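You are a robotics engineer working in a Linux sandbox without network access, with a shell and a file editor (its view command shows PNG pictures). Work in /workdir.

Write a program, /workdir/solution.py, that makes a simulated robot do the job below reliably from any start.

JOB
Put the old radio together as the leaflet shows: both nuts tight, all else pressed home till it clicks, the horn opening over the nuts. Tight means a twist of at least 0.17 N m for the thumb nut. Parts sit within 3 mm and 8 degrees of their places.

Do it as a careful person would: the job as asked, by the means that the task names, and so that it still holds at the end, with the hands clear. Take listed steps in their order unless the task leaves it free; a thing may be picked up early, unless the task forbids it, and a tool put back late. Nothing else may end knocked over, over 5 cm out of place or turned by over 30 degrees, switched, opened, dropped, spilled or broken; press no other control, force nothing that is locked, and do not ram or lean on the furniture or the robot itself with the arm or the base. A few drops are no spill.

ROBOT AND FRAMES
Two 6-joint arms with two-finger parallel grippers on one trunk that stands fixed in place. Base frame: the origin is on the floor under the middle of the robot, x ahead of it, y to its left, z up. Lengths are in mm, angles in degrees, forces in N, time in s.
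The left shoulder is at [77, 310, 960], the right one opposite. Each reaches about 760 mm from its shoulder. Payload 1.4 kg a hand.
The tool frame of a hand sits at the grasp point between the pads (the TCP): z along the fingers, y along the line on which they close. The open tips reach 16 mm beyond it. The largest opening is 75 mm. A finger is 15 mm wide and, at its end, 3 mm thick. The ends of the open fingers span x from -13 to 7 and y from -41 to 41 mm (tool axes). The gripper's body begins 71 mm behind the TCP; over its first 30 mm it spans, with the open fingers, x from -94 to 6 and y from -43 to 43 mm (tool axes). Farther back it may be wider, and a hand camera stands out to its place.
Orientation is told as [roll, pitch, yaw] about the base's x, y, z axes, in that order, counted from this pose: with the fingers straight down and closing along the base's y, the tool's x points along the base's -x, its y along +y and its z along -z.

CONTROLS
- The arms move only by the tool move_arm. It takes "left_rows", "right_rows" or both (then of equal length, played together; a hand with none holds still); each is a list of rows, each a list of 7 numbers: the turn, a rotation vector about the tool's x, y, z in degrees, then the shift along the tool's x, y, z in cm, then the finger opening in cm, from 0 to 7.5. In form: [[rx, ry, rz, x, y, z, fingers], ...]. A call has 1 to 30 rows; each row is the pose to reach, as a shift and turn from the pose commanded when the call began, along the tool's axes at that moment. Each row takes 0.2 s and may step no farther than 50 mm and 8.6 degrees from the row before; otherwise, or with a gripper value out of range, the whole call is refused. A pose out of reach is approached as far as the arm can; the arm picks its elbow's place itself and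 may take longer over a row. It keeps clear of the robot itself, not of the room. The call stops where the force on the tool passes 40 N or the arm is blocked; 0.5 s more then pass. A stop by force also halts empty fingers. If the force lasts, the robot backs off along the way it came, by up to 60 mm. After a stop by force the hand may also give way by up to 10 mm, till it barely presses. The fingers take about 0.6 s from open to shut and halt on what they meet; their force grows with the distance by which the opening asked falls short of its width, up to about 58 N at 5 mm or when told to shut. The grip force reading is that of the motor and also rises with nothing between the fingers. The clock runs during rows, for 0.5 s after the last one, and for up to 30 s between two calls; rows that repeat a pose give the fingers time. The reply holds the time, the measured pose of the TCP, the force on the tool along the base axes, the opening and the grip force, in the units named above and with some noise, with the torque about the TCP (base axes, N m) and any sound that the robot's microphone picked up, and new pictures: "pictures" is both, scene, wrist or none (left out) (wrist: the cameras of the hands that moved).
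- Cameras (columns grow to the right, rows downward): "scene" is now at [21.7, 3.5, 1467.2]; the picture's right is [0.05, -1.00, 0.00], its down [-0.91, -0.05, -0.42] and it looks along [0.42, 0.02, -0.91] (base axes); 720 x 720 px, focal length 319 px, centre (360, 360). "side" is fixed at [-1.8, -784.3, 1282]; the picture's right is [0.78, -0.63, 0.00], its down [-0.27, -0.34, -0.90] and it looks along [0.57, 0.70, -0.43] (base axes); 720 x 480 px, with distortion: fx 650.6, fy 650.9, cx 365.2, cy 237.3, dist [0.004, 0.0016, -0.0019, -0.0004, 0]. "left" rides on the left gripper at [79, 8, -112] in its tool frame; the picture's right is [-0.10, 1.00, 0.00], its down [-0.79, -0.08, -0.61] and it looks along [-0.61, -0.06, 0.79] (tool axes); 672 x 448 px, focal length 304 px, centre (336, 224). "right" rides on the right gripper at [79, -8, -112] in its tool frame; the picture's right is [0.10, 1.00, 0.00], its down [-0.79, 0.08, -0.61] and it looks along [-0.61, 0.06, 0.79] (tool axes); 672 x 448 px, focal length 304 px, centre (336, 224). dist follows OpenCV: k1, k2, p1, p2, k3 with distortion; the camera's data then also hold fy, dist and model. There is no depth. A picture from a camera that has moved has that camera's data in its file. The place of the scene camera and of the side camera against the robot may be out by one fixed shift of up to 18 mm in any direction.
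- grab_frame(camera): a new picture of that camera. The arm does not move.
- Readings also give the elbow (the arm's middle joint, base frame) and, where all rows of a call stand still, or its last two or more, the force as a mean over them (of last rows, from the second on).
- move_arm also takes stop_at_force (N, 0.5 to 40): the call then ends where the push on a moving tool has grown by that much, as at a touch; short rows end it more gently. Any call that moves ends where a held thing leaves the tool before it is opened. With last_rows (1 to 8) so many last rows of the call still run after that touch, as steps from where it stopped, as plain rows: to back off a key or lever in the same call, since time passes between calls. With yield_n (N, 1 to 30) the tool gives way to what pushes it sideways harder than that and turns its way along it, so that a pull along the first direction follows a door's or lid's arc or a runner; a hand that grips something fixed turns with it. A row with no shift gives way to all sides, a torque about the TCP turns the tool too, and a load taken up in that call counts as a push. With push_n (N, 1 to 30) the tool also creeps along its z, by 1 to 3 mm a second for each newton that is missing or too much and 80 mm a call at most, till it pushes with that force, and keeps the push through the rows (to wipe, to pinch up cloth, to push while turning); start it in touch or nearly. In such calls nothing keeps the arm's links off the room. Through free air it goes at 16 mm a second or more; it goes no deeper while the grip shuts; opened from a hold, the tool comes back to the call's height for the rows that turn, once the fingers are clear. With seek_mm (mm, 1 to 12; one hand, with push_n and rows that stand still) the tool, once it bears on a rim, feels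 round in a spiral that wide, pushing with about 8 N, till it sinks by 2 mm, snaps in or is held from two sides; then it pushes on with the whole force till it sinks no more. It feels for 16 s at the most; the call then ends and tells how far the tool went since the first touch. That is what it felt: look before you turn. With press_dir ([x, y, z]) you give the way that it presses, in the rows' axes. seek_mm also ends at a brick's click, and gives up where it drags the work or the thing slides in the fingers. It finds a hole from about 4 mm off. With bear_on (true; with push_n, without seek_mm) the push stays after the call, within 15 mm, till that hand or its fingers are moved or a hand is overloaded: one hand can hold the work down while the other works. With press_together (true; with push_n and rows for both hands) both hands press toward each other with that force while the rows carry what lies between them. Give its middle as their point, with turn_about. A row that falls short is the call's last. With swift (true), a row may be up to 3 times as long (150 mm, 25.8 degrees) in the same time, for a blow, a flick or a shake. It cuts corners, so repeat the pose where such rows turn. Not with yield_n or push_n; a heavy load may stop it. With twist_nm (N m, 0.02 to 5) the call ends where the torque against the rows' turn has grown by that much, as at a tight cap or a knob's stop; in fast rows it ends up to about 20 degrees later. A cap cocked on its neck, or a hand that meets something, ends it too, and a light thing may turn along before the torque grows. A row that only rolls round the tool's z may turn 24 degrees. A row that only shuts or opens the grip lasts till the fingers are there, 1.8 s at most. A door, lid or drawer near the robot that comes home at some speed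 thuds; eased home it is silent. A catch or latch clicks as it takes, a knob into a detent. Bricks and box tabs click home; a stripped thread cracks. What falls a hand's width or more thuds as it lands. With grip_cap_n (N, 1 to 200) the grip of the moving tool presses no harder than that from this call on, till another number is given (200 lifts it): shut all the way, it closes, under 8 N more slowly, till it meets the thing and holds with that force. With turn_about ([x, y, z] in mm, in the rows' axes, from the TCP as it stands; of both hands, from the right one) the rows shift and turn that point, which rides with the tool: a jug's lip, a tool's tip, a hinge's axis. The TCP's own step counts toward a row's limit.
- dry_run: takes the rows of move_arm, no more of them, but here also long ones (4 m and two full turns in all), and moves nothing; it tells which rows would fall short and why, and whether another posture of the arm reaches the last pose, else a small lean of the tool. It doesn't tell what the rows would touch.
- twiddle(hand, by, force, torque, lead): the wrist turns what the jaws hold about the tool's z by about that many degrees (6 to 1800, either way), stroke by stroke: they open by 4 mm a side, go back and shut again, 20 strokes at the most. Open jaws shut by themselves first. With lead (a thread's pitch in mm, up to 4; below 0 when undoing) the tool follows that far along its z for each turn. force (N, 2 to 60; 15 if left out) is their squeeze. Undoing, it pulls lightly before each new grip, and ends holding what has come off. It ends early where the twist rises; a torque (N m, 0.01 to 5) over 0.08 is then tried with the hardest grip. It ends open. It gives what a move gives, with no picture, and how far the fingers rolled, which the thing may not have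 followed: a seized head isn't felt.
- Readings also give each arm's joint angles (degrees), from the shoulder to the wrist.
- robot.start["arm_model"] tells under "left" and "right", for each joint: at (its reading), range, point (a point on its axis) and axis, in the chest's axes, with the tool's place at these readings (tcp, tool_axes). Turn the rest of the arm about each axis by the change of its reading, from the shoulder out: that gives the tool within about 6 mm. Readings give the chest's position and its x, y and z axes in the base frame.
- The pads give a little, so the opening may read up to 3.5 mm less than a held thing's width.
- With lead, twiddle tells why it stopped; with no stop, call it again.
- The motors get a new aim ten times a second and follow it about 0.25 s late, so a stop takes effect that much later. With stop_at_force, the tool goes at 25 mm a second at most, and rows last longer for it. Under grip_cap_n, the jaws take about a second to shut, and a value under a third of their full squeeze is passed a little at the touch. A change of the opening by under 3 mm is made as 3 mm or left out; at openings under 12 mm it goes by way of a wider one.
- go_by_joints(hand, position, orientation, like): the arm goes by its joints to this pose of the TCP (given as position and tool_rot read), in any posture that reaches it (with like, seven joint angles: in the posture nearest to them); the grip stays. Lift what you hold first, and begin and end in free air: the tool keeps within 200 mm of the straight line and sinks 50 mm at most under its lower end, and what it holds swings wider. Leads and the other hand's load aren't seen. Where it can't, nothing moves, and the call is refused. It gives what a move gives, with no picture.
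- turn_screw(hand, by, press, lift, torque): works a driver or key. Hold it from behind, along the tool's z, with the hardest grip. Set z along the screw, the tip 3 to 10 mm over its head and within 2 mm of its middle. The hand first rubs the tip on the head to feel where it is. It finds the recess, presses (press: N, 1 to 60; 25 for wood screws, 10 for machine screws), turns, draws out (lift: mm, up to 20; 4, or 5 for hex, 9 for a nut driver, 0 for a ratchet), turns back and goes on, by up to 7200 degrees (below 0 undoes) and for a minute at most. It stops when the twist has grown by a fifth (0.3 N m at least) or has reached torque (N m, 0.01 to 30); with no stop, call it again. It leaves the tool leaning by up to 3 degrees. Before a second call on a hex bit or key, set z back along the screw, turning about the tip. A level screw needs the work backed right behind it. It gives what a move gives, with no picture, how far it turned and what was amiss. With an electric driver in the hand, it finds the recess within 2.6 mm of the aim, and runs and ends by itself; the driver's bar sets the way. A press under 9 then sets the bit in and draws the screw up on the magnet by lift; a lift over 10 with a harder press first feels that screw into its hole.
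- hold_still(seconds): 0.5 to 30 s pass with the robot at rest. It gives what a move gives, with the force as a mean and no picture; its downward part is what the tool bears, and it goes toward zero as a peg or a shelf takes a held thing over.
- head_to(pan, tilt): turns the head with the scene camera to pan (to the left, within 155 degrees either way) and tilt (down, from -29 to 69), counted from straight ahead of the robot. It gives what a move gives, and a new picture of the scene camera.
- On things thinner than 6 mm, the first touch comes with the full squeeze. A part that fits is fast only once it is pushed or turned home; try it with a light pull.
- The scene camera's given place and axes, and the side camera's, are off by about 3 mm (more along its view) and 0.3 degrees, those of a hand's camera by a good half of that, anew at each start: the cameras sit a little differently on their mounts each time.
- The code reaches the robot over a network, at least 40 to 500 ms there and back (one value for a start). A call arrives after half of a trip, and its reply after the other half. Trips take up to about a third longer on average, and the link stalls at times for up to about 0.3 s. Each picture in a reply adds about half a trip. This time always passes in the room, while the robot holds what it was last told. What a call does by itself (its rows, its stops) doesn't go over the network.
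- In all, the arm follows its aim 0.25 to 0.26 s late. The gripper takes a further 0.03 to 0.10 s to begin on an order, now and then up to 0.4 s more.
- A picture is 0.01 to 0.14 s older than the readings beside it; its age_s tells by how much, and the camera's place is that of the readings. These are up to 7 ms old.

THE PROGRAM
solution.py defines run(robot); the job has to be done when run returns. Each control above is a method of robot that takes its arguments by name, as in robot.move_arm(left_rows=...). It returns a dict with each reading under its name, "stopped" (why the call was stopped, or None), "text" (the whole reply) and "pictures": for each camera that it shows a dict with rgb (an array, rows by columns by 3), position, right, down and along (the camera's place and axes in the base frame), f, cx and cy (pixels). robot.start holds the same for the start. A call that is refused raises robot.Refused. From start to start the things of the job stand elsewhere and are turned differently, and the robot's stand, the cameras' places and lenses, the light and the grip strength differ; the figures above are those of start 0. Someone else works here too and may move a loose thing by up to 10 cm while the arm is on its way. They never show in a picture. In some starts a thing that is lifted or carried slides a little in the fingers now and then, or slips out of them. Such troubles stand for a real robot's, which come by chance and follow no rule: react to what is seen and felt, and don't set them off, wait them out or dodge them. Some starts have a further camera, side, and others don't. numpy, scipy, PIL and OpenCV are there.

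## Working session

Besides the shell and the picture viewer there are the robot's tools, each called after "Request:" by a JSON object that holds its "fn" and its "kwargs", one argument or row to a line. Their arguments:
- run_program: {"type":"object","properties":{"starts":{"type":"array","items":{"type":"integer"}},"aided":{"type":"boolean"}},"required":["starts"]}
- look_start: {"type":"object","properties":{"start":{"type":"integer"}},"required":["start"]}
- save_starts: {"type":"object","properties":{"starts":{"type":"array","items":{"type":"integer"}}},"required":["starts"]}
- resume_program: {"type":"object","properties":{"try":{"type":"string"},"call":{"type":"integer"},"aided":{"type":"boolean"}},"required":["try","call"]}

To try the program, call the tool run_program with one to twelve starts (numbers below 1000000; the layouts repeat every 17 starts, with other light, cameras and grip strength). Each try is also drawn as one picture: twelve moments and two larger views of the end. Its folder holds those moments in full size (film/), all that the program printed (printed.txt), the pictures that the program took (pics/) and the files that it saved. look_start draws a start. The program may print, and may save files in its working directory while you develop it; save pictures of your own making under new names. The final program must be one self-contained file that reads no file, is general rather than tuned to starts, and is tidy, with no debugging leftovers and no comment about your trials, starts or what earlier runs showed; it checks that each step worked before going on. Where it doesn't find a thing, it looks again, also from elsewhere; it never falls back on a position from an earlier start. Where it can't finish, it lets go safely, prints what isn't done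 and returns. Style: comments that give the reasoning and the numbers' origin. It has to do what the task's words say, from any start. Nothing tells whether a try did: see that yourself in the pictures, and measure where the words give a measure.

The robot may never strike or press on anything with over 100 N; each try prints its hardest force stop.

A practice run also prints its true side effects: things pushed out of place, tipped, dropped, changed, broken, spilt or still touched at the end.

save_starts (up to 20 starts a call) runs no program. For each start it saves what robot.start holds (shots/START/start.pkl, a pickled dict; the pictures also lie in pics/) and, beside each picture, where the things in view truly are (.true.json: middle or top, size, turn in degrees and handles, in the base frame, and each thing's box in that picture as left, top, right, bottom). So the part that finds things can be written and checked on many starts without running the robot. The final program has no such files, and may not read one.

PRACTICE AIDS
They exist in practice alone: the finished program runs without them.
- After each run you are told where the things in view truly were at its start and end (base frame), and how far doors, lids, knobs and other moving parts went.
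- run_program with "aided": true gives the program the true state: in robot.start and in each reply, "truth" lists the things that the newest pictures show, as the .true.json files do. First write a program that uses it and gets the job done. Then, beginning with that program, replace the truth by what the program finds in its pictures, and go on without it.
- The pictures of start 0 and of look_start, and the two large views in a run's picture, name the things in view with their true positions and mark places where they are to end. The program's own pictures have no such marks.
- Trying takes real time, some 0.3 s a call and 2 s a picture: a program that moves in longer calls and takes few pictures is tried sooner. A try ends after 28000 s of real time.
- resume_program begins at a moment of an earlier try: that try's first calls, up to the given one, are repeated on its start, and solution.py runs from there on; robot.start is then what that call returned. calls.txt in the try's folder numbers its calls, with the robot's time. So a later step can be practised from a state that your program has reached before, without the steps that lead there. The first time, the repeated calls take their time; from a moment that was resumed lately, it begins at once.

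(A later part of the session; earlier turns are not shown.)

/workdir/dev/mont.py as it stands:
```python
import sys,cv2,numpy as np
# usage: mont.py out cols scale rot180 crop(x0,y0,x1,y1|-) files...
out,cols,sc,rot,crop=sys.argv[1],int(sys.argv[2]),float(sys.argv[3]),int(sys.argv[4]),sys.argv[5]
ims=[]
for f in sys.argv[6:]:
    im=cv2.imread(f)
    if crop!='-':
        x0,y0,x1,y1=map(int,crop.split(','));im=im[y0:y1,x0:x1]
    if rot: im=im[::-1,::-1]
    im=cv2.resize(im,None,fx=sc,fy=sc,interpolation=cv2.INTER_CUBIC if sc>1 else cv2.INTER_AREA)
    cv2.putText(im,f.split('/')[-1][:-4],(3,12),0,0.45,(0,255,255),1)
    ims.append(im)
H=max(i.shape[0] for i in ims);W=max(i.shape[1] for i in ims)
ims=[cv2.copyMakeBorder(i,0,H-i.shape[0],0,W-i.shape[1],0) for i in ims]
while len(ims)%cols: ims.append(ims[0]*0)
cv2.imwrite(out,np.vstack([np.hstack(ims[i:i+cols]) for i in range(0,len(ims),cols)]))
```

Request:
{"fn": "run_program", "kwargs": {
  "starts": [100,101,102,103,104,105,106,107]
}}

```text
start 100: the program ran to its end; ended at 1733 s after 776 calls; force stops 0; side effects: none; picture: runs/030_start100/film.png
truly, at the start (base frame, mm): radio cabinet middle [535.0, 60.0, 779.0], turned -90.0 degrees; brass link middle [587.0, -384.0, 749.0], turned -17.0 degrees; thumb nut middle [438.0, -345.0, 748.0], turned -46.0 degrees; thumb nut middle [374.0, -29.0, 748.0], turned 134.0 degrees; radio knob middle [347.0, 84.0, 751.0], turned -14.0 degrees; radio knob middle [338.0, -127.0, 751.0], turned -164.0 degrees; radio valve middle [594.0, 429.0, 757.0], turned -129.0 degrees; radio valve middle [459.0, 507.0, 757.0], turned -108.0 degrees; radio valve middle [373.0, 216.0, 757.0], turned 95.0 degrees; radio valve middle [536.0, 434.0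, 757.0], turned 100.0 degrees; tuning coil middle [524.0, 316.0, 748.0], turned -10.0 degrees; tuning coil middle [612.0, 303.0, 748.0], turned 55.0 degrees; speaker horn middle [478.0, -227.0, 789.0], turned 34.0 degrees; coil holder middle [420.0, 345.0, 750.0], turned -90.0 degrees
truly, at the end (base frame, mm): radio cabinet middle [535.0, 59.0, 779.0], turned -90.0 degrees; brass link middle [493.0, -58.0, 817.0], turned 90.0 degrees; thumb nut middle [492.0, -86.0, 819.0], turned 83.0 degrees; thumb nut middle [492.0, -28.0, 819.0], turned 94.0 degrees; radio knob middle [493.0, 95.0, 816.0], turned 33.0 degrees; radio knob middle [493.0, 30.0, 816.0], turned -143.0 degrees; radio valve middle [577.0, 195.0, 836.0], turned -90.0 degrees; radio valve middle [577.0, 135.0, 836.0], turned -142.0 degrees; radio valve middle [578.0, 75.0, 836.0], turned -150.0 degrees; radio valve middle [577.0, 15.0, 836.0], turned -166.0 degrees; tuning coil middle [493.0, 200.0, 831.0], turned 90.0 degrees; tuning coil middle [493.0, 152.0, 831.0], turned 88.0 degrees; speaker horn middle [580.0, -63.0, 893.0], turned -89.0 degrees; coil holder middle [420.0, 345.0, 750.0], turned -90.0 degrees
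green coil: it slipped out of the fingers
green coil: the fingers did not close on it as they should
The radio is put together.

start 101: the program ran to its end; ended at 1796 s after 865 calls; force stops 1, the hardest at 40 N; side effects: none; picture: runs/030_start101/film.png
truly, at the start (base frame, mm): radio cabinet middle [535.0, 10.0, 779.0], turned -90.0 degrees; brass link middle [373.0, -64.0, 749.0], turned -95.0 degrees; thumb nut middle [360.0, -232.0, 748.0], turned -17.0 degrees; thumb nut middle [459.0, -304.0, 748.0], turned -122.0 degrees; radio knob middle [466.0, -221.0, 751.0], turned 19.0 degrees; radio knob middle [407.0, -364.0, 751.0], turned -7.0 degrees; radio valve middle [602.0, 311.0, 757.0], turned -122.0 degrees; radio valve middle [472.0, 453.0, 757.0], turned 110.0 degrees; radio valve middle [568.0, 423.0, 757.0], turned -32.0 degrees; radio valve middle [378.0, 101.0, 757.0], turned 50.0 degrees; tuning coil middle [346.0, 339.0, 748.0], turned -90.0 degrees; tuning coil middle [387.0, 178.0, 748.0], turned 177.0 degrees; speaker horn middle [570.0, -282.0, 841.0], turned -101.0 degrees; coil holder middle [420.0, 295.0, 750.0], turned -90.0 degrees
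truly, at the end (base frame, mm): radio cabinet middle [535.0, 10.0, 779.0], turned -90.0 degrees; brass link middle [492.0, -108.0, 817.0], turned -90.0 degrees; thumb nut middle [492.0, -136.0, 819.0], turned 42.0 degrees; thumb nut middle [492.0, -78.0, 819.0], turned -90.0 degrees; radio knob middle [493.0, 45.0, 816.0], turned 73.0 degrees; radio knob middle [493.0, -20.0, 816.0], turned 72.0 degrees; radio valve middle [578.0, 145.0, 836.0], turned -27.0 degrees; radio valve middle [577.0, -36.0, 836.0], turned 177.0 degrees; radio valve middle [578.0, 24.0, 836.0], turned 172.0 degrees; radio valve middle [577.0, 85.0, 836.0], turned -148.0 degrees; tuning coil middle [493.0, 150.0, 831.0], turned 90.0 degrees; tuning coil middle [493.0, 102.0, 831.0], turned 91.0 degrees; speaker horn middle [580.0, -113.0, 893.0], turned -90.0 degrees; coil holder middle [420.0, 290.0, 750.0], turned -90.0 degrees
red valve: it is not where it was
blue coil: it did not find its hole
The radio is put together.

start 102: the program ran to its end; ended at 1626 s after 730 calls; force stops 0; side effects: none; picture: runs/030_start102/film.png
truly, at the start (base frame, mm): radio cabinet middle [585.0, -40.0, 779.0], turned -90.0 degrees; brass link middle [391.0, -93.0, 749.0], turned -123.0 degrees; thumb nut middle [465.0, -296.0, 748.0], turned -105.0 degrees; thumb nut middle [455.0, -129.0, 748.0], turned 172.0 degrees; radio knob middle [400.0, -244.0, 751.0], turned 43.0 degrees; radio knob middle [491.0, -396.0, 751.0], turned 81.0 degrees; radio valve middle [426.0, 37.0, 757.0], turned 109.0 degrees; radio valve middle [632.0, 289.0, 757.0], turned -32.0 degrees; radio valve middle [557.0, 378.0, 757.0], turned 47.0 degrees; radio valve middle [466.0,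 395.0, 757.0], turned 8.0 degrees; tuning coil middle [643.0, 210.0, 748.0], turned 50.0 degrees; tuning coil middle [432.0, 139.0, 748.0], turned -152.0 degrees; speaker horn middle [619.0, -394.0, 789.0], turned 13.0 degrees; coil holder middle [470.0, 245.0, 750.0], turned -90.0 degrees
truly, at the end (base frame, mm): radio cabinet middle [584.0, -40.0, 779.0], turned -91.0 degrees; brass link middle [540.0, -158.0, 817.0], turned -91.0 degrees; thumb nut middle [540.0, -186.0, 819.0], turned -73.0 degrees; thumb nut middle [541.0, -128.0, 819.0], turned -148.0 degrees; radio knob middle [542.0, -5.0, 816.0], turned 102.0 degrees; radio knob middle [541.0, -70.0, 816.0], turned 172.0 degrees; radio valve middle [627.0, 94.0, 836.0], turned 105.0 degrees; radio valve middle [626.0, 35.0, 836.0], turned 173.0 degrees; radio valve middle [626.0, -25.0, 836.0], turned -156.0 degrees; radio valve middle [626.0, -85.0, 836.0], turned -175.0 degrees; tuning coil middle [543.0, 100.0, 831.0], turned 90.0 degrees; tuning coil middle [542.0, 52.0, 831.0], turned 90.0 degrees; speaker horn middle [628.0, -163.0, 893.0], turned -90.0 degrees
The radio is put together.

start 103: the program ran to its end; ended at 1737 s after 715 calls; force stops 1, the hardest at 40 N; side effects: none; picture: runs/030_start103/film.png
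truly, at the start (base frame, mm): radio cabinet middle [535.0, -40.0, 779.0], turned -90.0 degrees; brass link middle [376.0, -220.0, 749.0], turned 138.0 degrees; thumb nut middle [429.0, -310.0, 748.0], turned 24.0 degrees; thumb nut middle [374.0, -372.0, 748.0], turned -30.0 degrees; radio knob middle [439.0, -378.0, 751.0], turned -9.0 degrees; radio knob middle [534.0, -460.0, 751.0], turned 21.0 degrees; radio valve middle [549.0, 323.0, 756.0], turned -124.0 degrees; radio valve middle [609.0, 372.0, 756.0], turned -42.0 degrees; radio valve middle [545.0, 163.0, 757.0], turned -115.0 degrees; radio valve middle [329.0, 203.0, 757.0], turned -101.0 degrees; tuning coil middle [380.0, 21.0, 748.0], turned -112.0 degrees; tuning coil middle [509.0, 214.0, 758.0], turned -113.0 degrees; speaker horn middle [564.0, -332.0, 841.0], turned -118.0 degrees; coil holder middle [430.0, 240.0, 750.0], turned -80.0 degrees
truly, at the end (base frame, mm): radio cabinet middle [535.0, -40.0, 779.0], turned -90.0 degrees; brass link middle [493.0, -158.0, 817.0], turned 90.0 degrees; thumb nut middle [492.0, -186.0, 819.0], turned 75.0 degrees; thumb nut middle [493.0, -128.0, 819.0], turned -10.0 degrees; radio knob middle [493.0, -5.0, 816.0], turned 6.0 degrees; radio knob middle [493.0, -70.0, 816.0], turned 126.0 degrees; radio valve middle [577.0, 93.0, 836.0], turned 109.0 degrees; radio valve middle [576.0, -84.0, 836.0], turned 175.0 degrees; radio valve middle [577.0, -25.0, 836.0], turned -108.0 degrees; radio valve middle [577.0, 35.0, 836.0], turned -164.0 degrees; tuning coil middle [493.0, 100.0, 831.0], turned 90.0 degrees; tuning coil middle [493.0, 52.0, 831.0], turned -90.0 degrees; speaker horn middle [580.0, -162.0, 893.0], turned -88.0 degrees
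link: it is not where it was
silver valve: the fingers met something
gold valve: the fingers did not close on it as they should
drawing back: the arm was stopped on its way back
The radio is put together.

start 104: the program ran to its end; ended at 2512 s after 1229 calls; force stops 3, the hardest at 41 N; side effects: none; picture: runs/030_start104/film.png
truly, at the start (base frame, mm): radio cabinet middle [533.0, 34.0, 779.0], turned 88.0 degrees; brass link middle [384.0, -111.0, 749.0], turned 39.0 degrees; thumb nut middle [364.0, -177.0, 748.0], turned 101.0 degrees; thumb nut middle [439.0, -265.0, 748.0], turned 51.0 degrees; radio knob middle [376.0, 38.0, 751.0], turned -134.0 degrees; radio knob middle [388.0, -280.0, 751.0], turned -3.0 degrees; radio valve middle [608.0, 280.0, 783.0], turned -76.0 degrees; radio valve middle [515.0, 278.0, 757.0], turned -178.0 degrees; radio valve middle [372.0, 204.0, 757.0], turned 175.0 degrees; radio valve middle [555.0, 408.0, 757.0], turned -122.0 degrees; tuning coil middle [358.0, 345.0, 748.0], turned -98.0 degrees; tuning coil middle [394.0, 123.0, 748.0], turned -24.0 degrees; speaker horn middle [583.0, -358.0, 789.0], turned 175.0 degrees; coil holder middle [420.0, 295.0, 750.0], turned -90.0 degrees
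truly, at the end (base frame, mm): radio cabinet middle [532.0, 33.0, 779.0], turned 87.0 degrees; brass link middle [580.0, 149.0, 817.0], turned 87.0 degrees; thumb nut middle [578.0, 119.0, 819.0], turned 173.0 degrees; thumb nut middle [581.0, 177.0, 819.0], turned 156.0 degrees; radio knob middle [572.0, -4.0, 816.0], turned 170.0 degrees; radio knob middle [575.0, 61.0, 816.0], turned 89.0 degrees; radio valve middle [484.0, -100.0, 836.0], turned -55.0 degrees; radio valve middle [492.0, 79.0, 836.0], turned 118.0 degrees; radio valve middle [487.0, 22.0, 837.0], turned 72.0 degrees; radio valve middle [487.0, -40.0, 836.0], turned 103.0 degrees; tuning coil middle [568.0, -109.0, 831.0], turned -93.0 degrees; tuning coil middle [570.0, -61.0, 831.0], turned -94.0 degrees; speaker horn middle [492.0, 157.0, 893.0], turned 88.0 degrees; coil holder middle [420.0, 295.0, 750.0], turned -90.0 degrees
blue coil: it did not click
blue coil: it did not click
blue coil: the way is out of reach
blue coil: the way is out of reach
blue coil: it did not find its hole
blue coil: it did not click
blue coil: it did not click
blue coil: it did not click
blue coil: it is not where it was
blue coil: the way is out of reach
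The radio is put together.

start 105: the program ran to its end; ended at 1721 s after 640 calls; force stops 0; side effects: none; picture: runs/030_start105/film.png
truly, at the start (base frame, mm): radio cabinet middle [536.0, -20.0, 779.0], turned -90.0 degrees; brass link middle [448.0, -253.0, 749.0], turned 37.0 degrees; thumb nut middle [381.0, -201.0, 748.0], turned -16.0 degrees; thumb nut middle [452.0, -355.0, 748.0], turned 131.0 degrees; radio knob middle [371.0, -67.0, 751.0], turned -130.0 degrees; radio knob middle [379.0, -287.0, 751.0], turned -81.0 degrees; radio valve middle [570.0, 262.0, 757.0], turned 27.0 degrees; radio valve middle [515.0, 448.0, 757.0], turned 11.0 degrees; radio valve middle [395.0, 144.0, 757.0], turned 96.0 degrees; radio valve middle [316.0, 277.0, 757.0], turned 48.0 degrees; tuning coil middle [492.0, 365.0, 748.0], turned 143.0 degrees; tuning coil middle [489.0, 262.0, 748.0], turned 139.0 degrees; speaker horn middle [555.0, -338.0, 841.0], turned -97.0 degrees; coil holder middle [420.0, 295.0, 750.0], turned -90.0 degrees
truly, at the end (base frame, mm): radio cabinet middle [536.0, -20.0, 779.0], turned -91.0 degrees; brass link middle [492.0, -137.0, 817.0], turned 90.0 degrees; thumb nut middle [493.0, -108.0, 819.0], turned 29.0 degrees; thumb nut middle [492.0, -166.0, 819.0], turned -33.0 degrees; radio knob middle [494.0, 15.0, 816.0], turned -16.0 degrees; radio knob middle [493.0, -50.0, 816.0], turned -25.0 degrees; radio valve middle [578.0, 114.0, 836.0], turned 84.0 degrees; radio valve middle [577.0, -65.0, 836.0], turned 143.0 degrees; radio valve middle [578.0, -5.0, 836.0], turned -179.0 degrees; radio valve middle [578.0, 55.0, 836.0], turned -137.0 degrees; tuning coil middle [495.0, 120.0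, 831.0], turned 90.0 degrees; tuning coil middle [494.0, 72.0, 831.0], turned 89.0 degrees; speaker horn middle [580.0, -142.0, 893.0], turned -90.0 degrees; coil holder middle [419.0, 292.0, 750.0], turned -92.0 degrees
The radio is put together.

start 106: the program ran to its end; ended at 1441 s after 669 calls; force stops 0; side effects: none; picture: runs/030_start106/film.png
truly, at the start (base frame, mm): radio cabinet middle [585.0, -90.0, 779.0], turned -90.0 degrees; brass link middle [425.0, -307.0, 749.0], turned 144.0 degrees; thumb nut middle [417.0, -423.0, 748.0], turned -55.0 degrees; thumb nut middle [386.0, -191.0, 748.0], turned -179.0 degrees; radio knob middle [414.0, -116.0, 751.0], turned -60.0 degrees; radio knob middle [475.0, -408.0, 751.0], turned -8.0 degrees; radio valve middle [522.0, 365.0, 757.0], turned 131.0 degrees; radio valve middle [648.0, 212.0, 757.0], turned -61.0 degrees; radio valve middle [641.0, 303.0, 757.0], turned 4.0 degrees; radio valve middle [430.0, 73.0, 757.0], turned -137.0 degrees; tuning coil middle [402.0, 211.0, 748.0], turned 65.0 degrees; tuning coil middle [418.0, -5.0, 748.0], turned -135.0 degrees; speaker horn middle [621.0, -399.0, 789.0], turned -74.0 degrees; coil holder middle [470.0, 195.0, 750.0], turned -90.0 degrees
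truly, at the end (base frame, mm): radio cabinet middle [583.0, -90.0, 779.0], turned -91.0 degrees; brass link middle [539.0, -207.0, 817.0], turned 89.0 degrees; thumb nut middle [539.0, -235.0, 819.0], turned -47.0 degrees; thumb nut middle [540.0, -177.0, 819.0], turned -163.0 degrees; radio knob middle [541.0, -54.0, 816.0], turned -44.0 degrees; radio knob middle [540.0, -119.0, 816.0], turned 50.0 degrees; radio valve middle [627.0, 43.0, 836.0], turned 90.0 degrees; radio valve middle [625.0, -135.0, 836.0], turned -141.0 degrees; radio valve middle [627.0, -75.0, 836.0], turned -117.0 degrees; radio valve middle [627.0, -15.0, 836.0], turned -175.0 degrees; tuning coil middle [543.0, 51.0, 831.0], turned 89.0 degrees; tuning coil middle [542.0, 3.0, 831.0], turned 90.0 degrees; speaker horn middle [627.0, -213.0, 893.0], turned -92.0 degrees
The radio is put together.

start 107: the program ran to its end; ended at 1711 s after 773 calls; force stops 0; side effects: none; picture: runs/030_start107/film.png
truly, at the start (base frame, mm): radio cabinet middle [535.0, -90.0, 779.0], turned -90.0 degrees; brass link middle [439.0, -372.0, 749.0], turned 122.0 degrees; thumb nut middle [392.0, -255.0, 748.0], turned 103.0 degrees; thumb nut middle [361.0, -300.0, 748.0], turned 97.0 degrees; radio knob middle [362.0, -489.0, 751.0], turned 42.0 degrees; radio knob middle [463.0, -532.0, 751.0], turned -4.0 degrees; radio valve middle [592.0, 156.0, 757.0], turned 19.0 degrees; radio valve middle [586.0, 292.0, 757.0], turned -124.0 degrees; radio valve middle [376.0, -118.0, 757.0], turned -69.0 degrees; radio valve middle [370.0, 341.0, 757.0], turned -2.0 degrees; tuning coil middle [476.0, 341.0, 748.0], turned -175.0 degrees; tuning coil middle [383.0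, 23.0, 748.0], turned -158.0 degrees; speaker horn middle [571.0, -371.0, 841.0], turned -104.0 degrees; coil holder middle [420.0, 195.0, 750.0], turned -90.0 degrees
truly, at the end (base frame, mm): radio cabinet middle [534.0, -90.0, 779.0], turned -90.0 degrees; brass link middle [492.0, -207.0, 817.0], turned 90.0 degrees; thumb nut middle [491.0, -178.0, 819.0], turned 126.0 degrees; thumb nut middle [491.0, -236.0, 819.0], turned 93.0 degrees; radio knob middle [492.0, -55.0, 816.0], turned -148.0 degrees; radio knob middle [492.0, -120.0, 816.0], turned 108.0 degrees; radio valve middle [576.0, 44.0, 836.0], turned 99.0 degrees; radio valve middle [577.0, -15.0, 836.0], turned -174.0 degrees; radio valve middle [577.0, -76.0, 836.0], turned 162.0 degrees; radio valve middle [576.0, -136.0, 835.0], turned 81.0 degrees; tuning coil middle [493.0, 50.0, 831.0], turned 90.0 degrees; tuning coil middle [493.0, 2.0, 831.0], turned 91.0 degrees; speaker horn middle [579.0, -213.0, 893.0], turned -90.0 degrees
The radio is put together.
```

```bash
cd /workdir; ls runs/030_start104 runs/030_start104/film; ls runs/030_start104/pics | tail -6; tail -30 runs/030_start103/calls.txt; cat runs/030_start103/printed.txt
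```

```text
runs/030_start104:
calls.txt
film
film.png
pics
printed.txt
solution.py

runs/030_start104/film:
00_0s.png
01_94s.png
02_203s.png
03_400s.png
04_769s.png
05_1041s.png
06_1387s.png
07_1748s.png
08_1977s.png
09_2176s.png
10_2330s.png
11_2512s.png
993_right.json
993_right.png
995_right.json
995_right.png
997_right.json
997_right.png
686 1673.5 s move_arm
687 1673.9 s grab_frame
688 1678.2 s move_arm
689 1678.6 s grab_frame
690 1683.1 s move_arm
691 1683.5 s grab_frame
692 1687.9 s move_arm
693 1688.3 s grab_frame
694 1693.0 s move_arm
695 1694.7 s move_arm
696 1695.0 s grab_frame
697 1699.4 s move_arm
698 1699.8 s grab_frame
699 1702.5 s move_arm
700 1704.2 s move_arm
701 1705.9 s move_arm
702 1707.6 s move_arm
703 1709.2 s move_arm
704 1710.9 s move_arm
705 1712.6 s move_arm
706 1714.3 s move_arm
707 1715.9 s move_arm
708 1717.6 s move_arm
709 1720.0 s move_arm
710 1721.7 s move_arm
711 1724.0 s move_arm
712 1726.5 s move_arm
713 1731.4 s move_arm
714 1732.9 s move_arm
715 1737.0 s move_arm
link: it is not where it was
silver valve: the fingers met something
gold valve: the fingers did not close on it as they should
drawing back: the arm was stopped on its way back
The radio is put together.
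```

View /workdir/runs/030_start104/film.png

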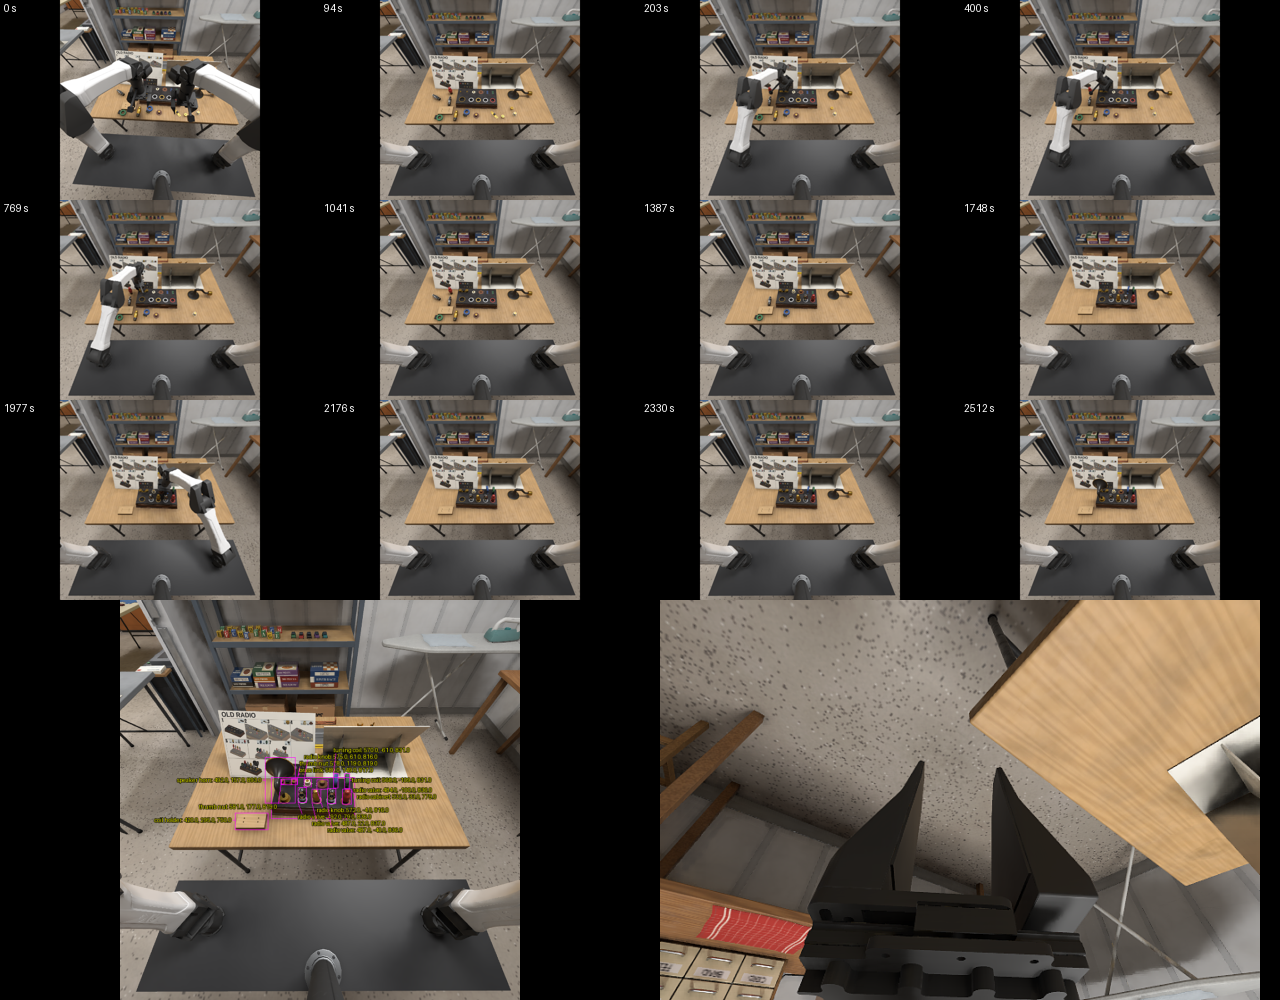

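View /workdir/runs/030_start103/film.png

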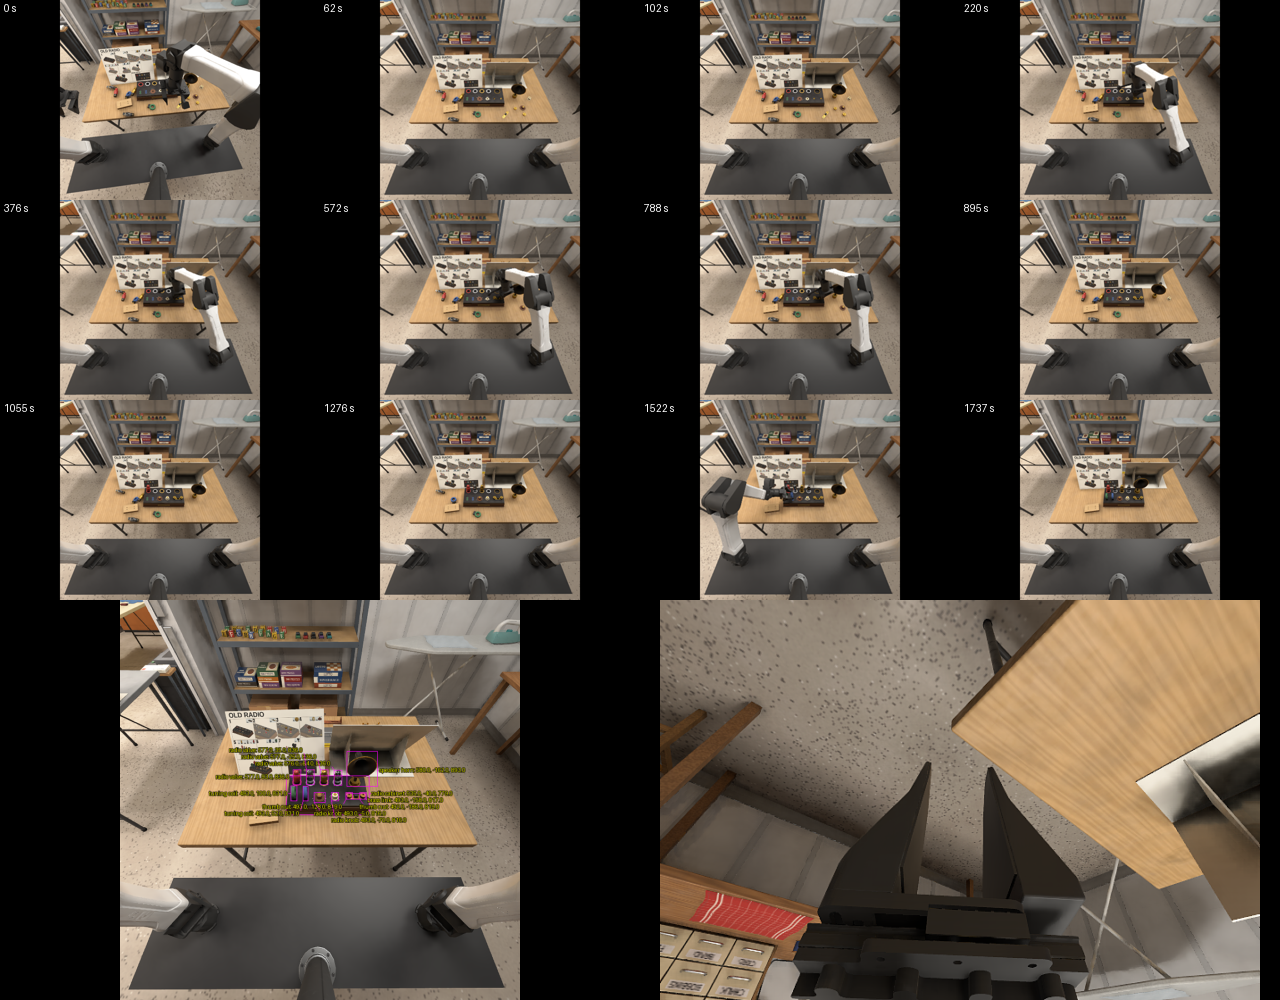

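```bash
cd /workdir; cat > dev/ends.txt <<'E'
100 535 59 -90 | 493 -58 817 90; 492 -86 819; 492 -28 819; 493 95 816; 493 30 816; 577 195 836; 577 135 836; 578 75 836; 577 15 836; 493 200 831 90; 493 152 831 88; 580 -63 893 -89
101 535 10 -90 | 492 -108 817 -90; 492 -136 819; 492 -78 819; 493 45 816; 493 -20 816; 578 145 836; 577 -36 836; 578 24 836; 577 85 836; 493 150 831 90; 493 102 831 91; 580 -113 893 -90
102 584 -40 -91 | 540 -158 817 -91; 540 -186 819; 541 -128 819; 542 -5 816; 541 -70 816; 627 94 836; 626 35 836; 626 -25 836; 626 -85 836; 543 100 831 90; 542 52 831 90; 628 -163 893 -90
103 535 -40 -90 | 493 -158 817 90; 492 -186 819; 493 -128 819; 493 -5 816; 493 -70 816; 577 93 836; 576 -84 836; 577 -25 836; 577 35 836; 493 100 831 90; 493 52 831 -90; 580 -162 893 -88
104 532 33 87 | 580 149 817 87; 578 119 819; 581 177 819; 572 -4 816; 575 61 816; 484 -100 836; 492 79 836; 487 22 837; 487 -40 836; 568 -109 831 -93; 570 -61 831 -94; 492 157 893 88
105 536 -20 -91 | 492 -137 817 90; 493 -108 819; 492 -166 819; 494 15 816; 493 -50 816; 578 114 836; 577 -65 836; 578 -5 836; 578 55 836; 495 120 831 90; 494 72 831 89; 580 -142 893 -90
106 583 -90 -91 | 539 -207 817 89; 539 -235 819; 540 -177 819; 541 -54 816; 540 -119 816; 627 43 836; 625 -135 836; 627 -75 836; 627 -15 836; 543 51 831 89; 542 3 831 90; 627 -213 893 -92
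107 534 -90 -90 | 492 -207 817 90; 491 -178 819; 491 -236 819; 492 -55 816; 492 -120 816; 576 44 836; 577 -15 836; 577 -76 836; 576 -136 835; 493 50 831 90; 493 2 831 91; 579 -213 893 -90
E
cat > dev/ends.py <<'E'
import numpy as np,sys
S=np.array([(-42,-117.4,817),(-42,-88.4,819),(-42,-146.4,819),(-42,35,816),(-42,-30,816),(42,135,836),(42,75,836),(42,15,836),(42,-45,836),(-42,140,831),(-42,92,831),(45,-122.3,893)])
allowed=[[0],[1,2],[1,2],[3],[4],[5],[6,8],[7],[6,8],[9],[10],[11]]
for l in open('/workdir/dev/ends.txt'):
    h,r=l.split('|');n,x,y,yaw=map(float,h.split());P=[list(map(float,p.split())) for p in r.split(';')]
    best=None
    for dy in np.linspace(-.5,.5,11):
        a=np.radians(yaw+90+dy);R=np.array([[np.cos(a),np.sin(a)],[-np.sin(a),np.cos(a)]])
        L=np.array([[*(R@(np.array(p[:2])-(x,y))),p[2]] for p in P])
        D=np.array([min((L[i]-S[k] for k in allowed[i]),key=np.linalg.norm) for i in range(12)])
        D[:,:2]-=np.clip(np.median(D[:,:2],0),-.5,.5)
        d=np.linalg.norm(D,axis=1)
        if best is None or d.sum()<best.sum(): best=d
    ang=[(P[i][3]-yaw+90)%180-90 for i in(0,9,10)]+[(P[11][3]-yaw+180)%360-180]
    print(int(n),np.round(best,1),'max %.1f'%best.max(),'turn',ang)
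E
python dev/ends.py
```

```text
100 [0.3 1.  1.1 0.4 0.5 0.6 0.6 1.2 0.6 0.5 0.4 0.3] max 1.2 turn [0.0, 0.0, -2.0, 1.0]
101 [0.7 0.5 0.6 0.1 0.3 0.8 0.8 1.3 0.3 0.3 0.1 0.7] max 1.3 turn [0.0, 0.0, 1.0, 0.0]
102 [1.  0.6 0.4 0.  0.5 0.3 0.8 0.7 1.  0.1 0.5 0.3] max 1.0 turn [0.0, 1.0, 1.0, 1.0]
103 [0.6 1.1 0.4 0.  0.  2.  1.4 0.  0.  0.  0.  0.3] max 2.0 turn [0.0, 0.0, 0.0, 2.0]
104 [1.  0.2 0.4 0.4 0.4 0.1 0.7 3.5 0.4 0.3 0.2 0.7] max 3.5 turn [0.0, 0.0, -1.0, 1.0]
105 [0.5 0.3 0.2 0.4 0.5 0.9 0.4 0.5 0.4 0.5 0.5 0.9] max 0.9 turn [1.0, 1.0, 0.0, 1.0]
106 [0.8 0.4 0.4 0.6 0.7 1.8 0.6 1.7 0.9 0.1 0.4 0.8] max 1.8 turn [0.0, 0.0, 1.0, -1.0]
107 [0.5 0.9 0.6 0.4 0.1 1.1 0.6 0.9 1.1 0.  0.3 0.5] max 1.1 turn [0.0, 0.0, 1.0, 0.0]
```

```bash
cd /workdir; ls runs/030_start104/pics/*.png | sed 's#.*/##;s/.png//' | sort -n | awk -F_ '$1>640' | tr '\n' ' '; cat runs/030_start104/pics/993_right.json; cat runs/030_start104/printed.txt | head -30
```

```text
641_left 643_left 646_left 660_scene 662_left 664_left 669_left 672_left 677_left 679_left 684_left 687_left 689_left 692_left 706_scene 708_left 710_left 714_left 717_left 722_left 724_left 729_left 732_left 734_left 736_left 739_left 741_left 745_left 758_scene 760_left 762_left 766_left 768_left 773_left 776_right 780_right 783_right 785_right 788_right 801_scene 803_left 807_right 811_right 814_right 819_right 821_right 826_right 829_right 831_right 833_right 836_right 840_right 842_right 845_right 847_right 849_right 851_right 853_right 856_right 858_right 860_right 863_right 881_right 887_scene 889_right 915_scene 917_right 919_right 923_right 925_right 927_right 929_right 931_right 933_right 938_scene 940_right 942_right 946_right 948_right 950_right 952_right 957_scene 959_right 961_right 966_right 968_right 970_right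 973_right 975_right 978_right 980_right 983_right 985_right 988_right 990_right 993_right 995_right 997_right 1000_right 1002_right 1005_right 1007_right 1011_right 1013_right 1016_right 1018_right 1021_right 1023_right 1026_right 1028_right 1031_right 1033_right 1036_right 1038_right 1041_right 1043_right 1046_right 1048_right 1051_right 1053_right 1056_right 1058_right 1061_right 1063_right 1065_right 1069_right 1072_right 1074_right 1079_scene 1081_right 1084_left 1088_left 1090_left 1092_left 1095_left 1113_left 1118_scene 1120_right 1146_scene 1148_right 1150_right 1155_right 1157_right 1159_right 1161_right 1164_right 1166_right 1168_right 1171_right 1173_right 1176_right 1195_right 1200_scene 1202_left 1204_scene 1206_right 1209_left 1213_left 1215_left 1217_left 1219_left 1224_scene 1226_right 1228_right 1232_right 1234_right 1236_right 1239_right 1252_scene 1254_right 1256_right 1260_right 1264_left 1266_left 1268_left 1270_left 1272_left 1275_left 1277_left {"position": [532.5, -155.3, 954.8], "right": [-0.9224, -0.0592, -0.3816], "down": [-0.3248, 0.6532, 0.6839], "along": [0.2088, 0.7548, -0.6218], "f": 304.4, "cx": 336.0, "cy": 224.0, "age_s": 0.025}blue coil: it did not click
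blue coil: it did not click
blue coil: the way is out of reach
blue coil: the way is out of reach
blue coil: it did not find its hole
blue coil: it did not click
blue coil: it did not click
blue coil: it did not click
blue coil: it is not where it was
blue coil: the way is out of reach
The radio is put together.
```

```bash
cd /workdir; P=runs/030_start104/pics; python dev/mont.py /tmp/a.png 4 0.6 1 - $(for n in 821 826 829 836 842 847 853 860 863 881 889 917 923 927 933 942; do echo $P/${n}_right.png; done)
```

```text
(no output)
```

View /tmp/a.png

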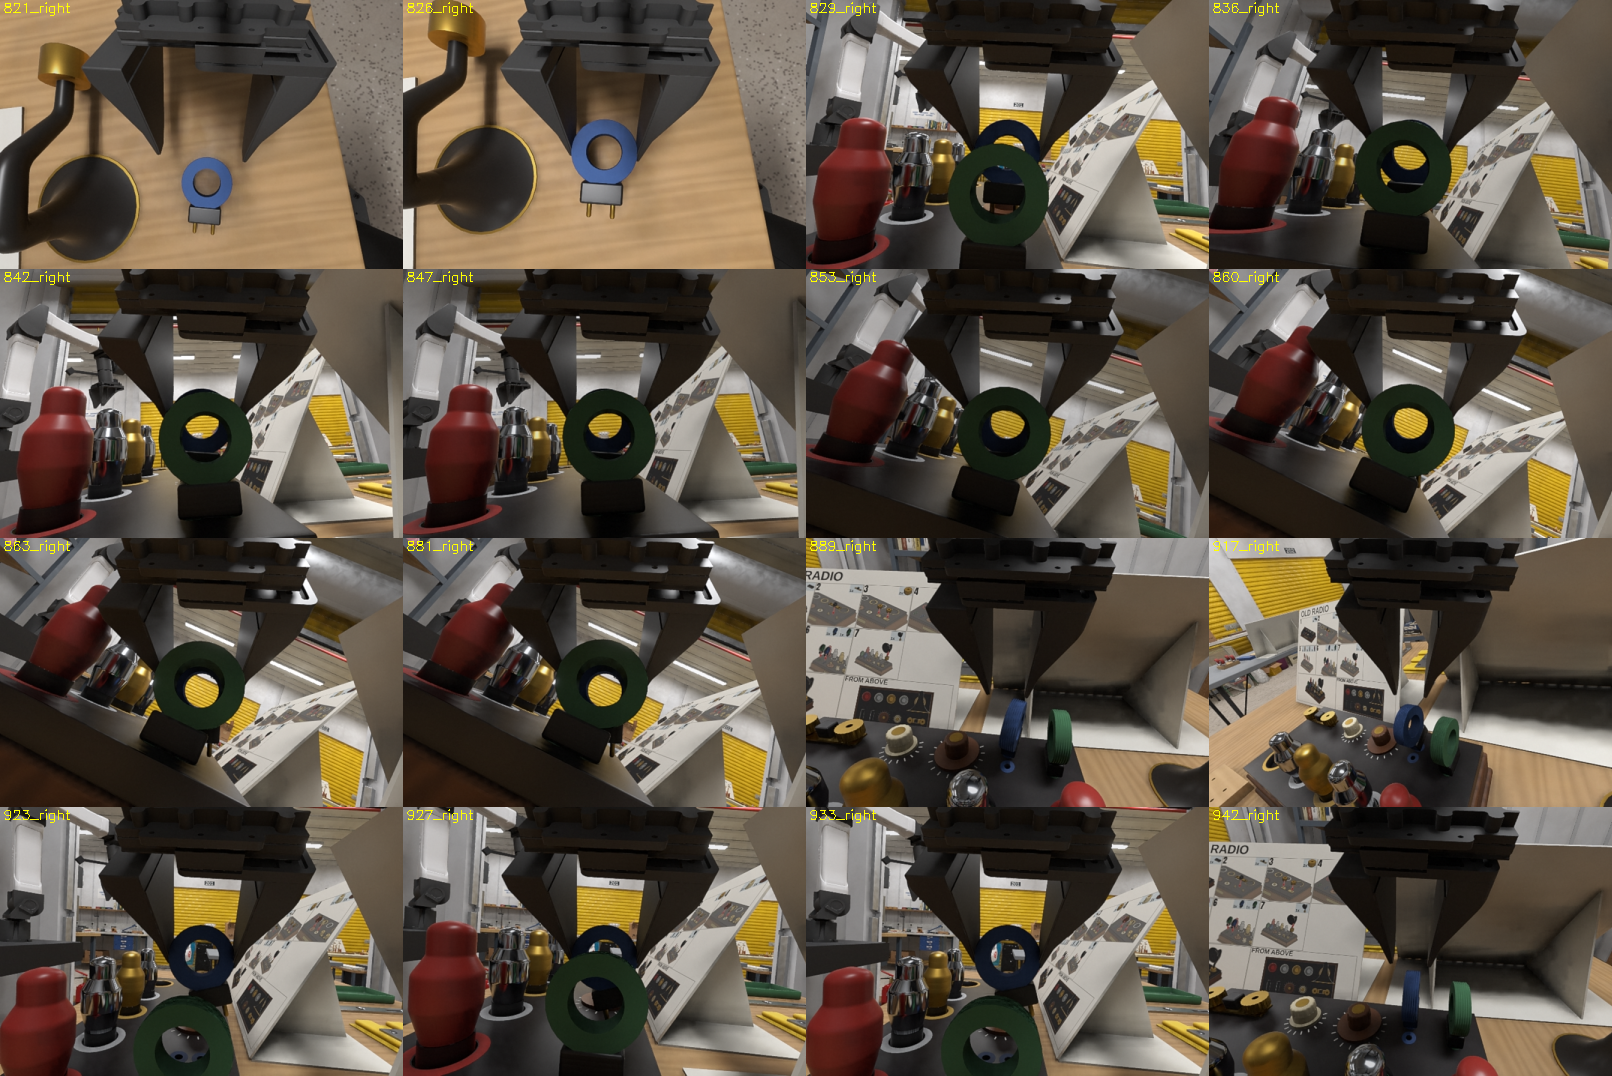

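```bash
cd /workdir; P=runs/030_start104/pics; python dev/mont.py /tmp/a.png 4 0.6 1 - $(for n in 948 961 970 1011 1063 1074 1081 1084 1090 1095 1113 1120 1150 1159 1176 1195; do ls $P/${n}_[lr]*.png; done)
```

```text
(no output)
```

View /tmp/a.png

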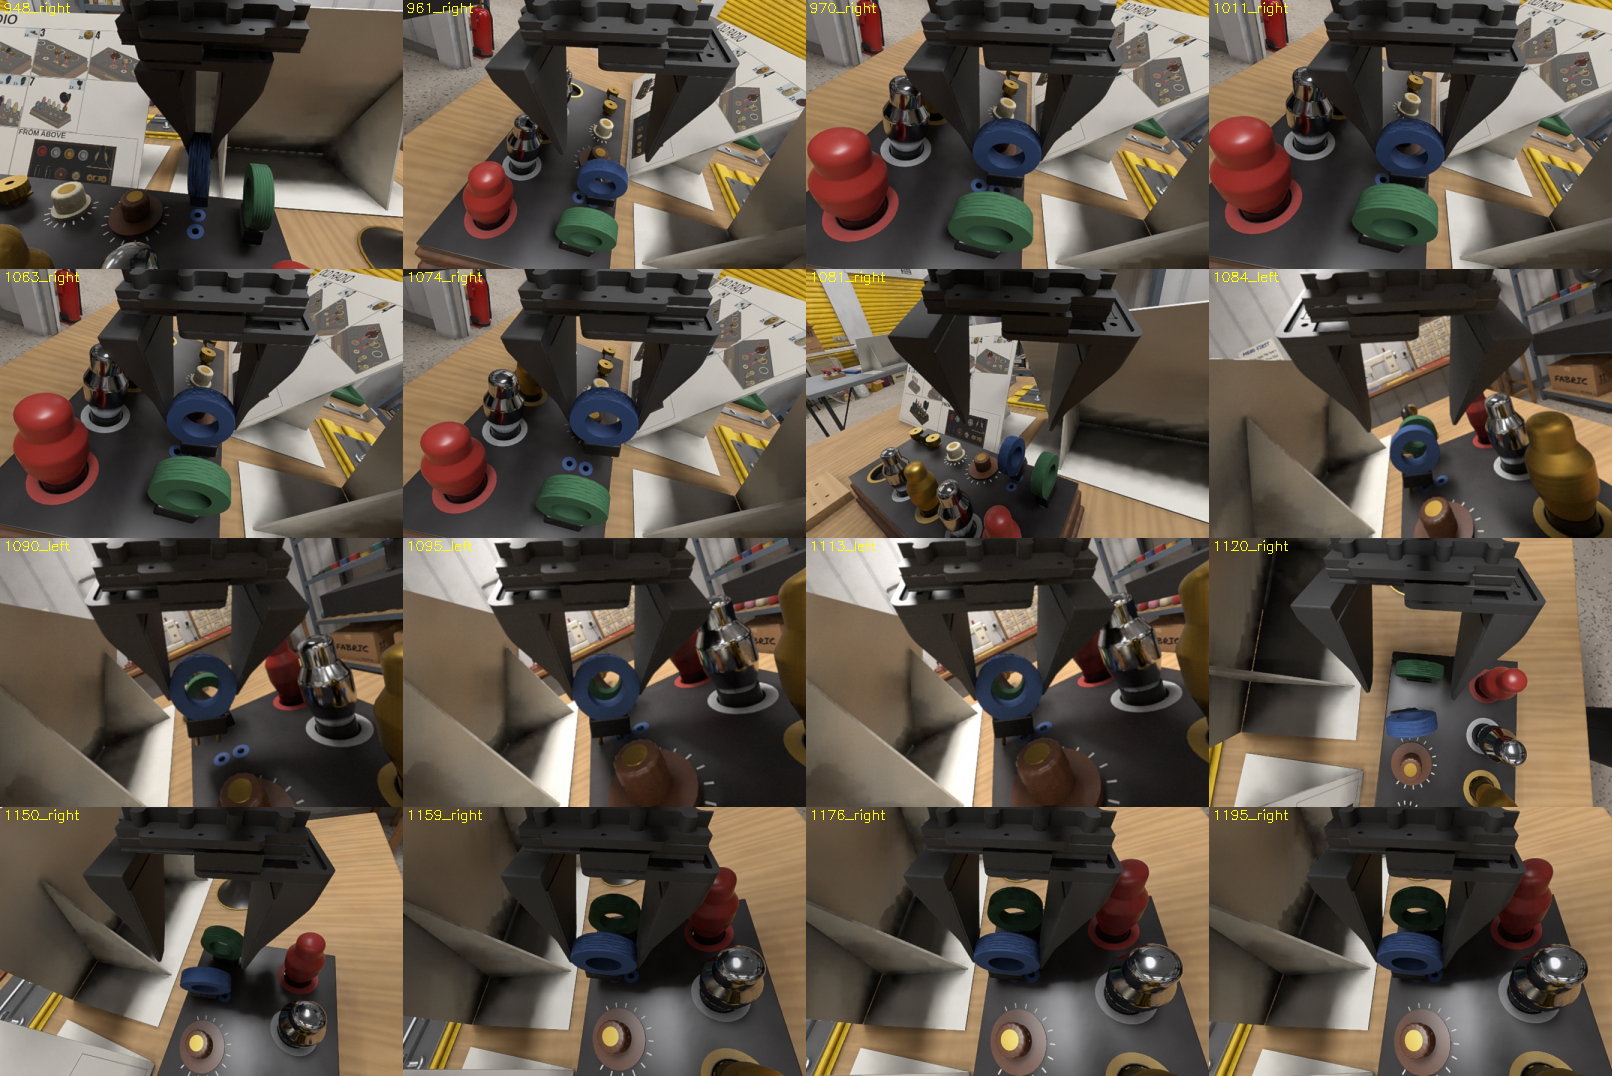

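```bash
cd /workdir; ls -d runs/*_start{2,19,36,53,70} 2>/dev/null; for d in runs/02[2-8]_start{2,19,36,53,70}; do [ -f $d/log.txt ] && { echo $d; sed -n '/STEP 9/,/STEP 11/p' $d/log.txt | grep -E "STEP|PLAN|lined up|SETBACK|dip|FITTED" | cut -c1-170; }; done; cat dev/t9.py
```

```text
runs/006_start19
runs/019_start36
runs/026_start53
runs/028_start70
runs/026_start53
7657.4 STEP 9 green coil
7720.2   SETBACK no hand can take it as it lies
7745.9   SETBACK no hand can take it as it lies
7771.3   SETBACK no hand can take it as it lies
7796.4   SETBACK no hand can take it as it lies
7820.9   SETBACK no hand can take it as it lies
7820.9 STEP 10 blue coil
7849.6 PLAN blue coil R grip 83 at [11.5 -0.  14.9] z [-0.98, 0.0, 0.17] cost 19.2 take 3.2 put 2.0 spare
7944.5 PLAN blue coil R grip 218 at [10.5 -2.1 56.8] z [-0.77, 0.22, -0.6] cost 6.8 take 3.2 put 3.5 final
7980.5   lined up: tilt 57 eye [ 53.7  57.  188.2] gap 49.0
7989.6     dip [0. 0.] -> [-0.2 -0.1 -8.9] turn [ 0.2 -0.1  0.1] F [-2.3, 0.5, 0.5] T [0.02, 0.08, -0.04] lag [-0.   0.1  0.  -0.1 -0.4  0. ] 
8027.9 FITTED blue coil rel [-0.6  0.5 -1.1] [-0.   0.7  0.2] truth []
8027.9 STEP 11 horn
runs/028_start70
3106.4 STEP 9 green coil
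3129.0 PLAN green coil L grip 107 at [12. -0. 12.] z [-1.0, 0.0, -0.0] cost 21.2 take 3.6 put 2.9 spare
3181.4 PLAN green coil R grip 242 at [11.4 -2.7 54.3] z [-0.87, 0.32, -0.38] cost 6.2 take 4.0 put 2.2 final
3231.7   lined up: tilt 65 eye [ 77.4  68.3 170. ] gap 49.7
3239.7     dip [0. 0.] -> [-0.   0.  -6.2] turn [ 0.6 -0.1  0.3] F [-3.0, 1.0, 2.0] T [0.07, 0.01, 0.02] lag [ 0.   0.1  0.1 -0.2 -0.5 -0.3] 
3281.5 FITTED green coil rel [-1.4  1.5 -1.3] [ 0.1 -0.2 -0.8] truth []
3281.5 STEP 10 blue coil
3300.5 PLAN blue coil R grip 191 at [10.6 -0.  45. ] z [-0.94, 0.0, 0.34] cost 22.2 take 2.5 put 1.8 spare
3361.9 PLAN blue coil R grip 174 at [-9.4  0.  58.7] z [0.87, -0.0, -0.5] cost 11.4 take 1.9 put 9.5 final
3435.4   lined up: tilt 69 eye [  2.  147.6  42. ] gap 49.7
3444.6     dip [0. 0.] -> [-2.3  1.8 -1. ] turn [1.6 0.1 0.4] F [-0.2, -1.0, 5.5] T [-0.06, 0.1, -0.03] lag [ 0.1  0.8 -0.4 -0.2 -1.4 -0.1] 
3462.7   lined up: tilt 68 eye [  2.  149.7  44.1] gap 49.7
3474.3     dip [1.7 0. ] -> [-1.7  7.  -1.5] turn [ 2.3 -0.1  0.7] F [3.2, -0.9, 4.1] T [0.0, 0.09, -0.02] lag [-0.   0.6 -0.5  0.8 -2.1 -0.4] 
3512.0   SETBACK the way is out of reach
3567.5 PLAN blue coil R grip 174 at [-9.4  0.  58.7] z [0.87, -0.0, -0.5] cost 15.0 take 2.5 put 9.5 final
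3638.5   lined up: tilt 67 eye [  0.8 148.2  41.8] gap 49.7
3646.3     dip [0. 0.] -> [-1.3  5.6 -1.1] turn [ 2.4 -0.1  0.5] F [5.0, -1.8, 5.0] T [-0.04, 0.06, 0.04] lag [-0.   0.8 -0.9  1.4 -2.1 -0.9] 
3663.2   lined up: tilt 68 eye [  1.7 147.6  41.9] gap 49.7
3671.5     dip [1.7 0. ] -> [-1.4  6.1 -1.1] turn [2.4 0.4 0.7] F [5.9, -1.2, 5.2] T [-0.03, 0.1, -0.01] lag [ 0.1 -0.3  1.3 -1.1 -2.3  0.1] 
3724.2   lined up: tilt 67 eye [ -1.7 150.9  43.8] gap 49.7
3731.5     dip [-1.7  0. ] -> [-0.9  0.5 -7. ] turn [ 0.6 -0.5  0.7] F [-6.5, 1.7, 2.2] T [0.0, -0.05, -0.02] lag [-0.1  0.1  0.2  0.  -0.5  0.3] 
3817.3 FITTED blue coil rel [ 9.4 -0.6 -0.2] [-0.1 -2.9  1.9] truth []
3817.3 STEP 11 horn
import os;os.environ['OMP_NUM_THREADS']='1';os.environ['OPENBLAS_NUM_THREADS']='1'
exec(open('/workdir/dev/lib.py').read());exec(open('/workdir/dev/replay.py').read());from par import pmap
LAST=[]
def TRACE(*a): LAST[:]=a
print({k.name:len(k.grips) for k in PARTS})
B=pickle.load(open('dev/benches.pkl','rb'));TR={d:t for d,p,t in scenes()}
def tilt(T): return angle(T[:3,2],-Z)*(1 if T[2,0]<0 else -1)
ONLY=[int(x) for x in os.environ.get('ONLY','').split()]
def one(d):
    b=Bench();b.cabinet,b.table,b.wall,b.rim,Ts=B[d];b.wall-=10
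    cab,TT=truth_poses(TR[d]);off=b.cabinet@inv(cab)
    for th,T,T2 in zip(b.things,Ts,TT): th.T=T if th.kind not in (HOLDER,) else off@T2
    arms=[Arm(_R,'left'),Arm(_R,'right')]
    for a in arms: a.errors[8]=b.table-740
    P=Planner(b,arms);s=d[-8:]+' cab %s\n'%b.cabinet[:2,3]
    for n,(th,seat) in enumerate(zip(b.things,SEATS)):
        if not ONLY or n in ONLY:
          s+='  %-12s'%th.kind.name
          for k in range(5):
            t0=time.time();m=None
            for o in P.hindrances(th): m=m or P.next_move(o,0,th)
            m=m or P.next_move(th,0);dt=time.time()-t0
            if m is None:
                s+=' NONE take %.1f fit %.1f'%(P.on_table(th,th.T).costs.min(),P.at_seat(th,b.cabinet@seat).costs.min());break
            G=m.thing.kind.grips[m.grip]
            s+=' [%s%s w%.0f %+.0f>%+.0f c%.1f(%.1f,%.1f)%s %.0fs]'%('' if m.thing is th else m.thing.kind.name+' ',m.arm.name[0].upper(),m.thing.kind.widths[m.grip],tilt(m.start@G),tilt(m.end@G),*LAST[4:7],' STAND' if not m.final and m.end[2,2]>.9 and m.thing.kind.shape.high[2]>50 else '',dt)
            m.thing.T=m.end
            if m.final and th.kind is HORN: s+=' g%d d%.0f'%(m.grip,tipping(m.arm,m.end,m.end@G))
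            if m.final and th.kind is HORN and tipping(m.arm,m.end,m.end@G)>TIPPY:
                th.T=None;th.place=seat;m=P.seated_move(th,0);s+=' then %s g%d z%.0f %+.0f c%.1f'%(m.arm.name[0],m.grip,th.kind.grips[m.grip][2,3],tilt(m.end@th.kind.grips[m.grip]),LAST[4]) if m else ' then NONE';break
            if m.final: break
          s+='\n'
        th.T=None;th.place=seat
    print(s,end='',flush=True)
pmap(one,[d for d in B if len(sys.argv)==1 or d[-2:] in sys.argv[1:]])
```

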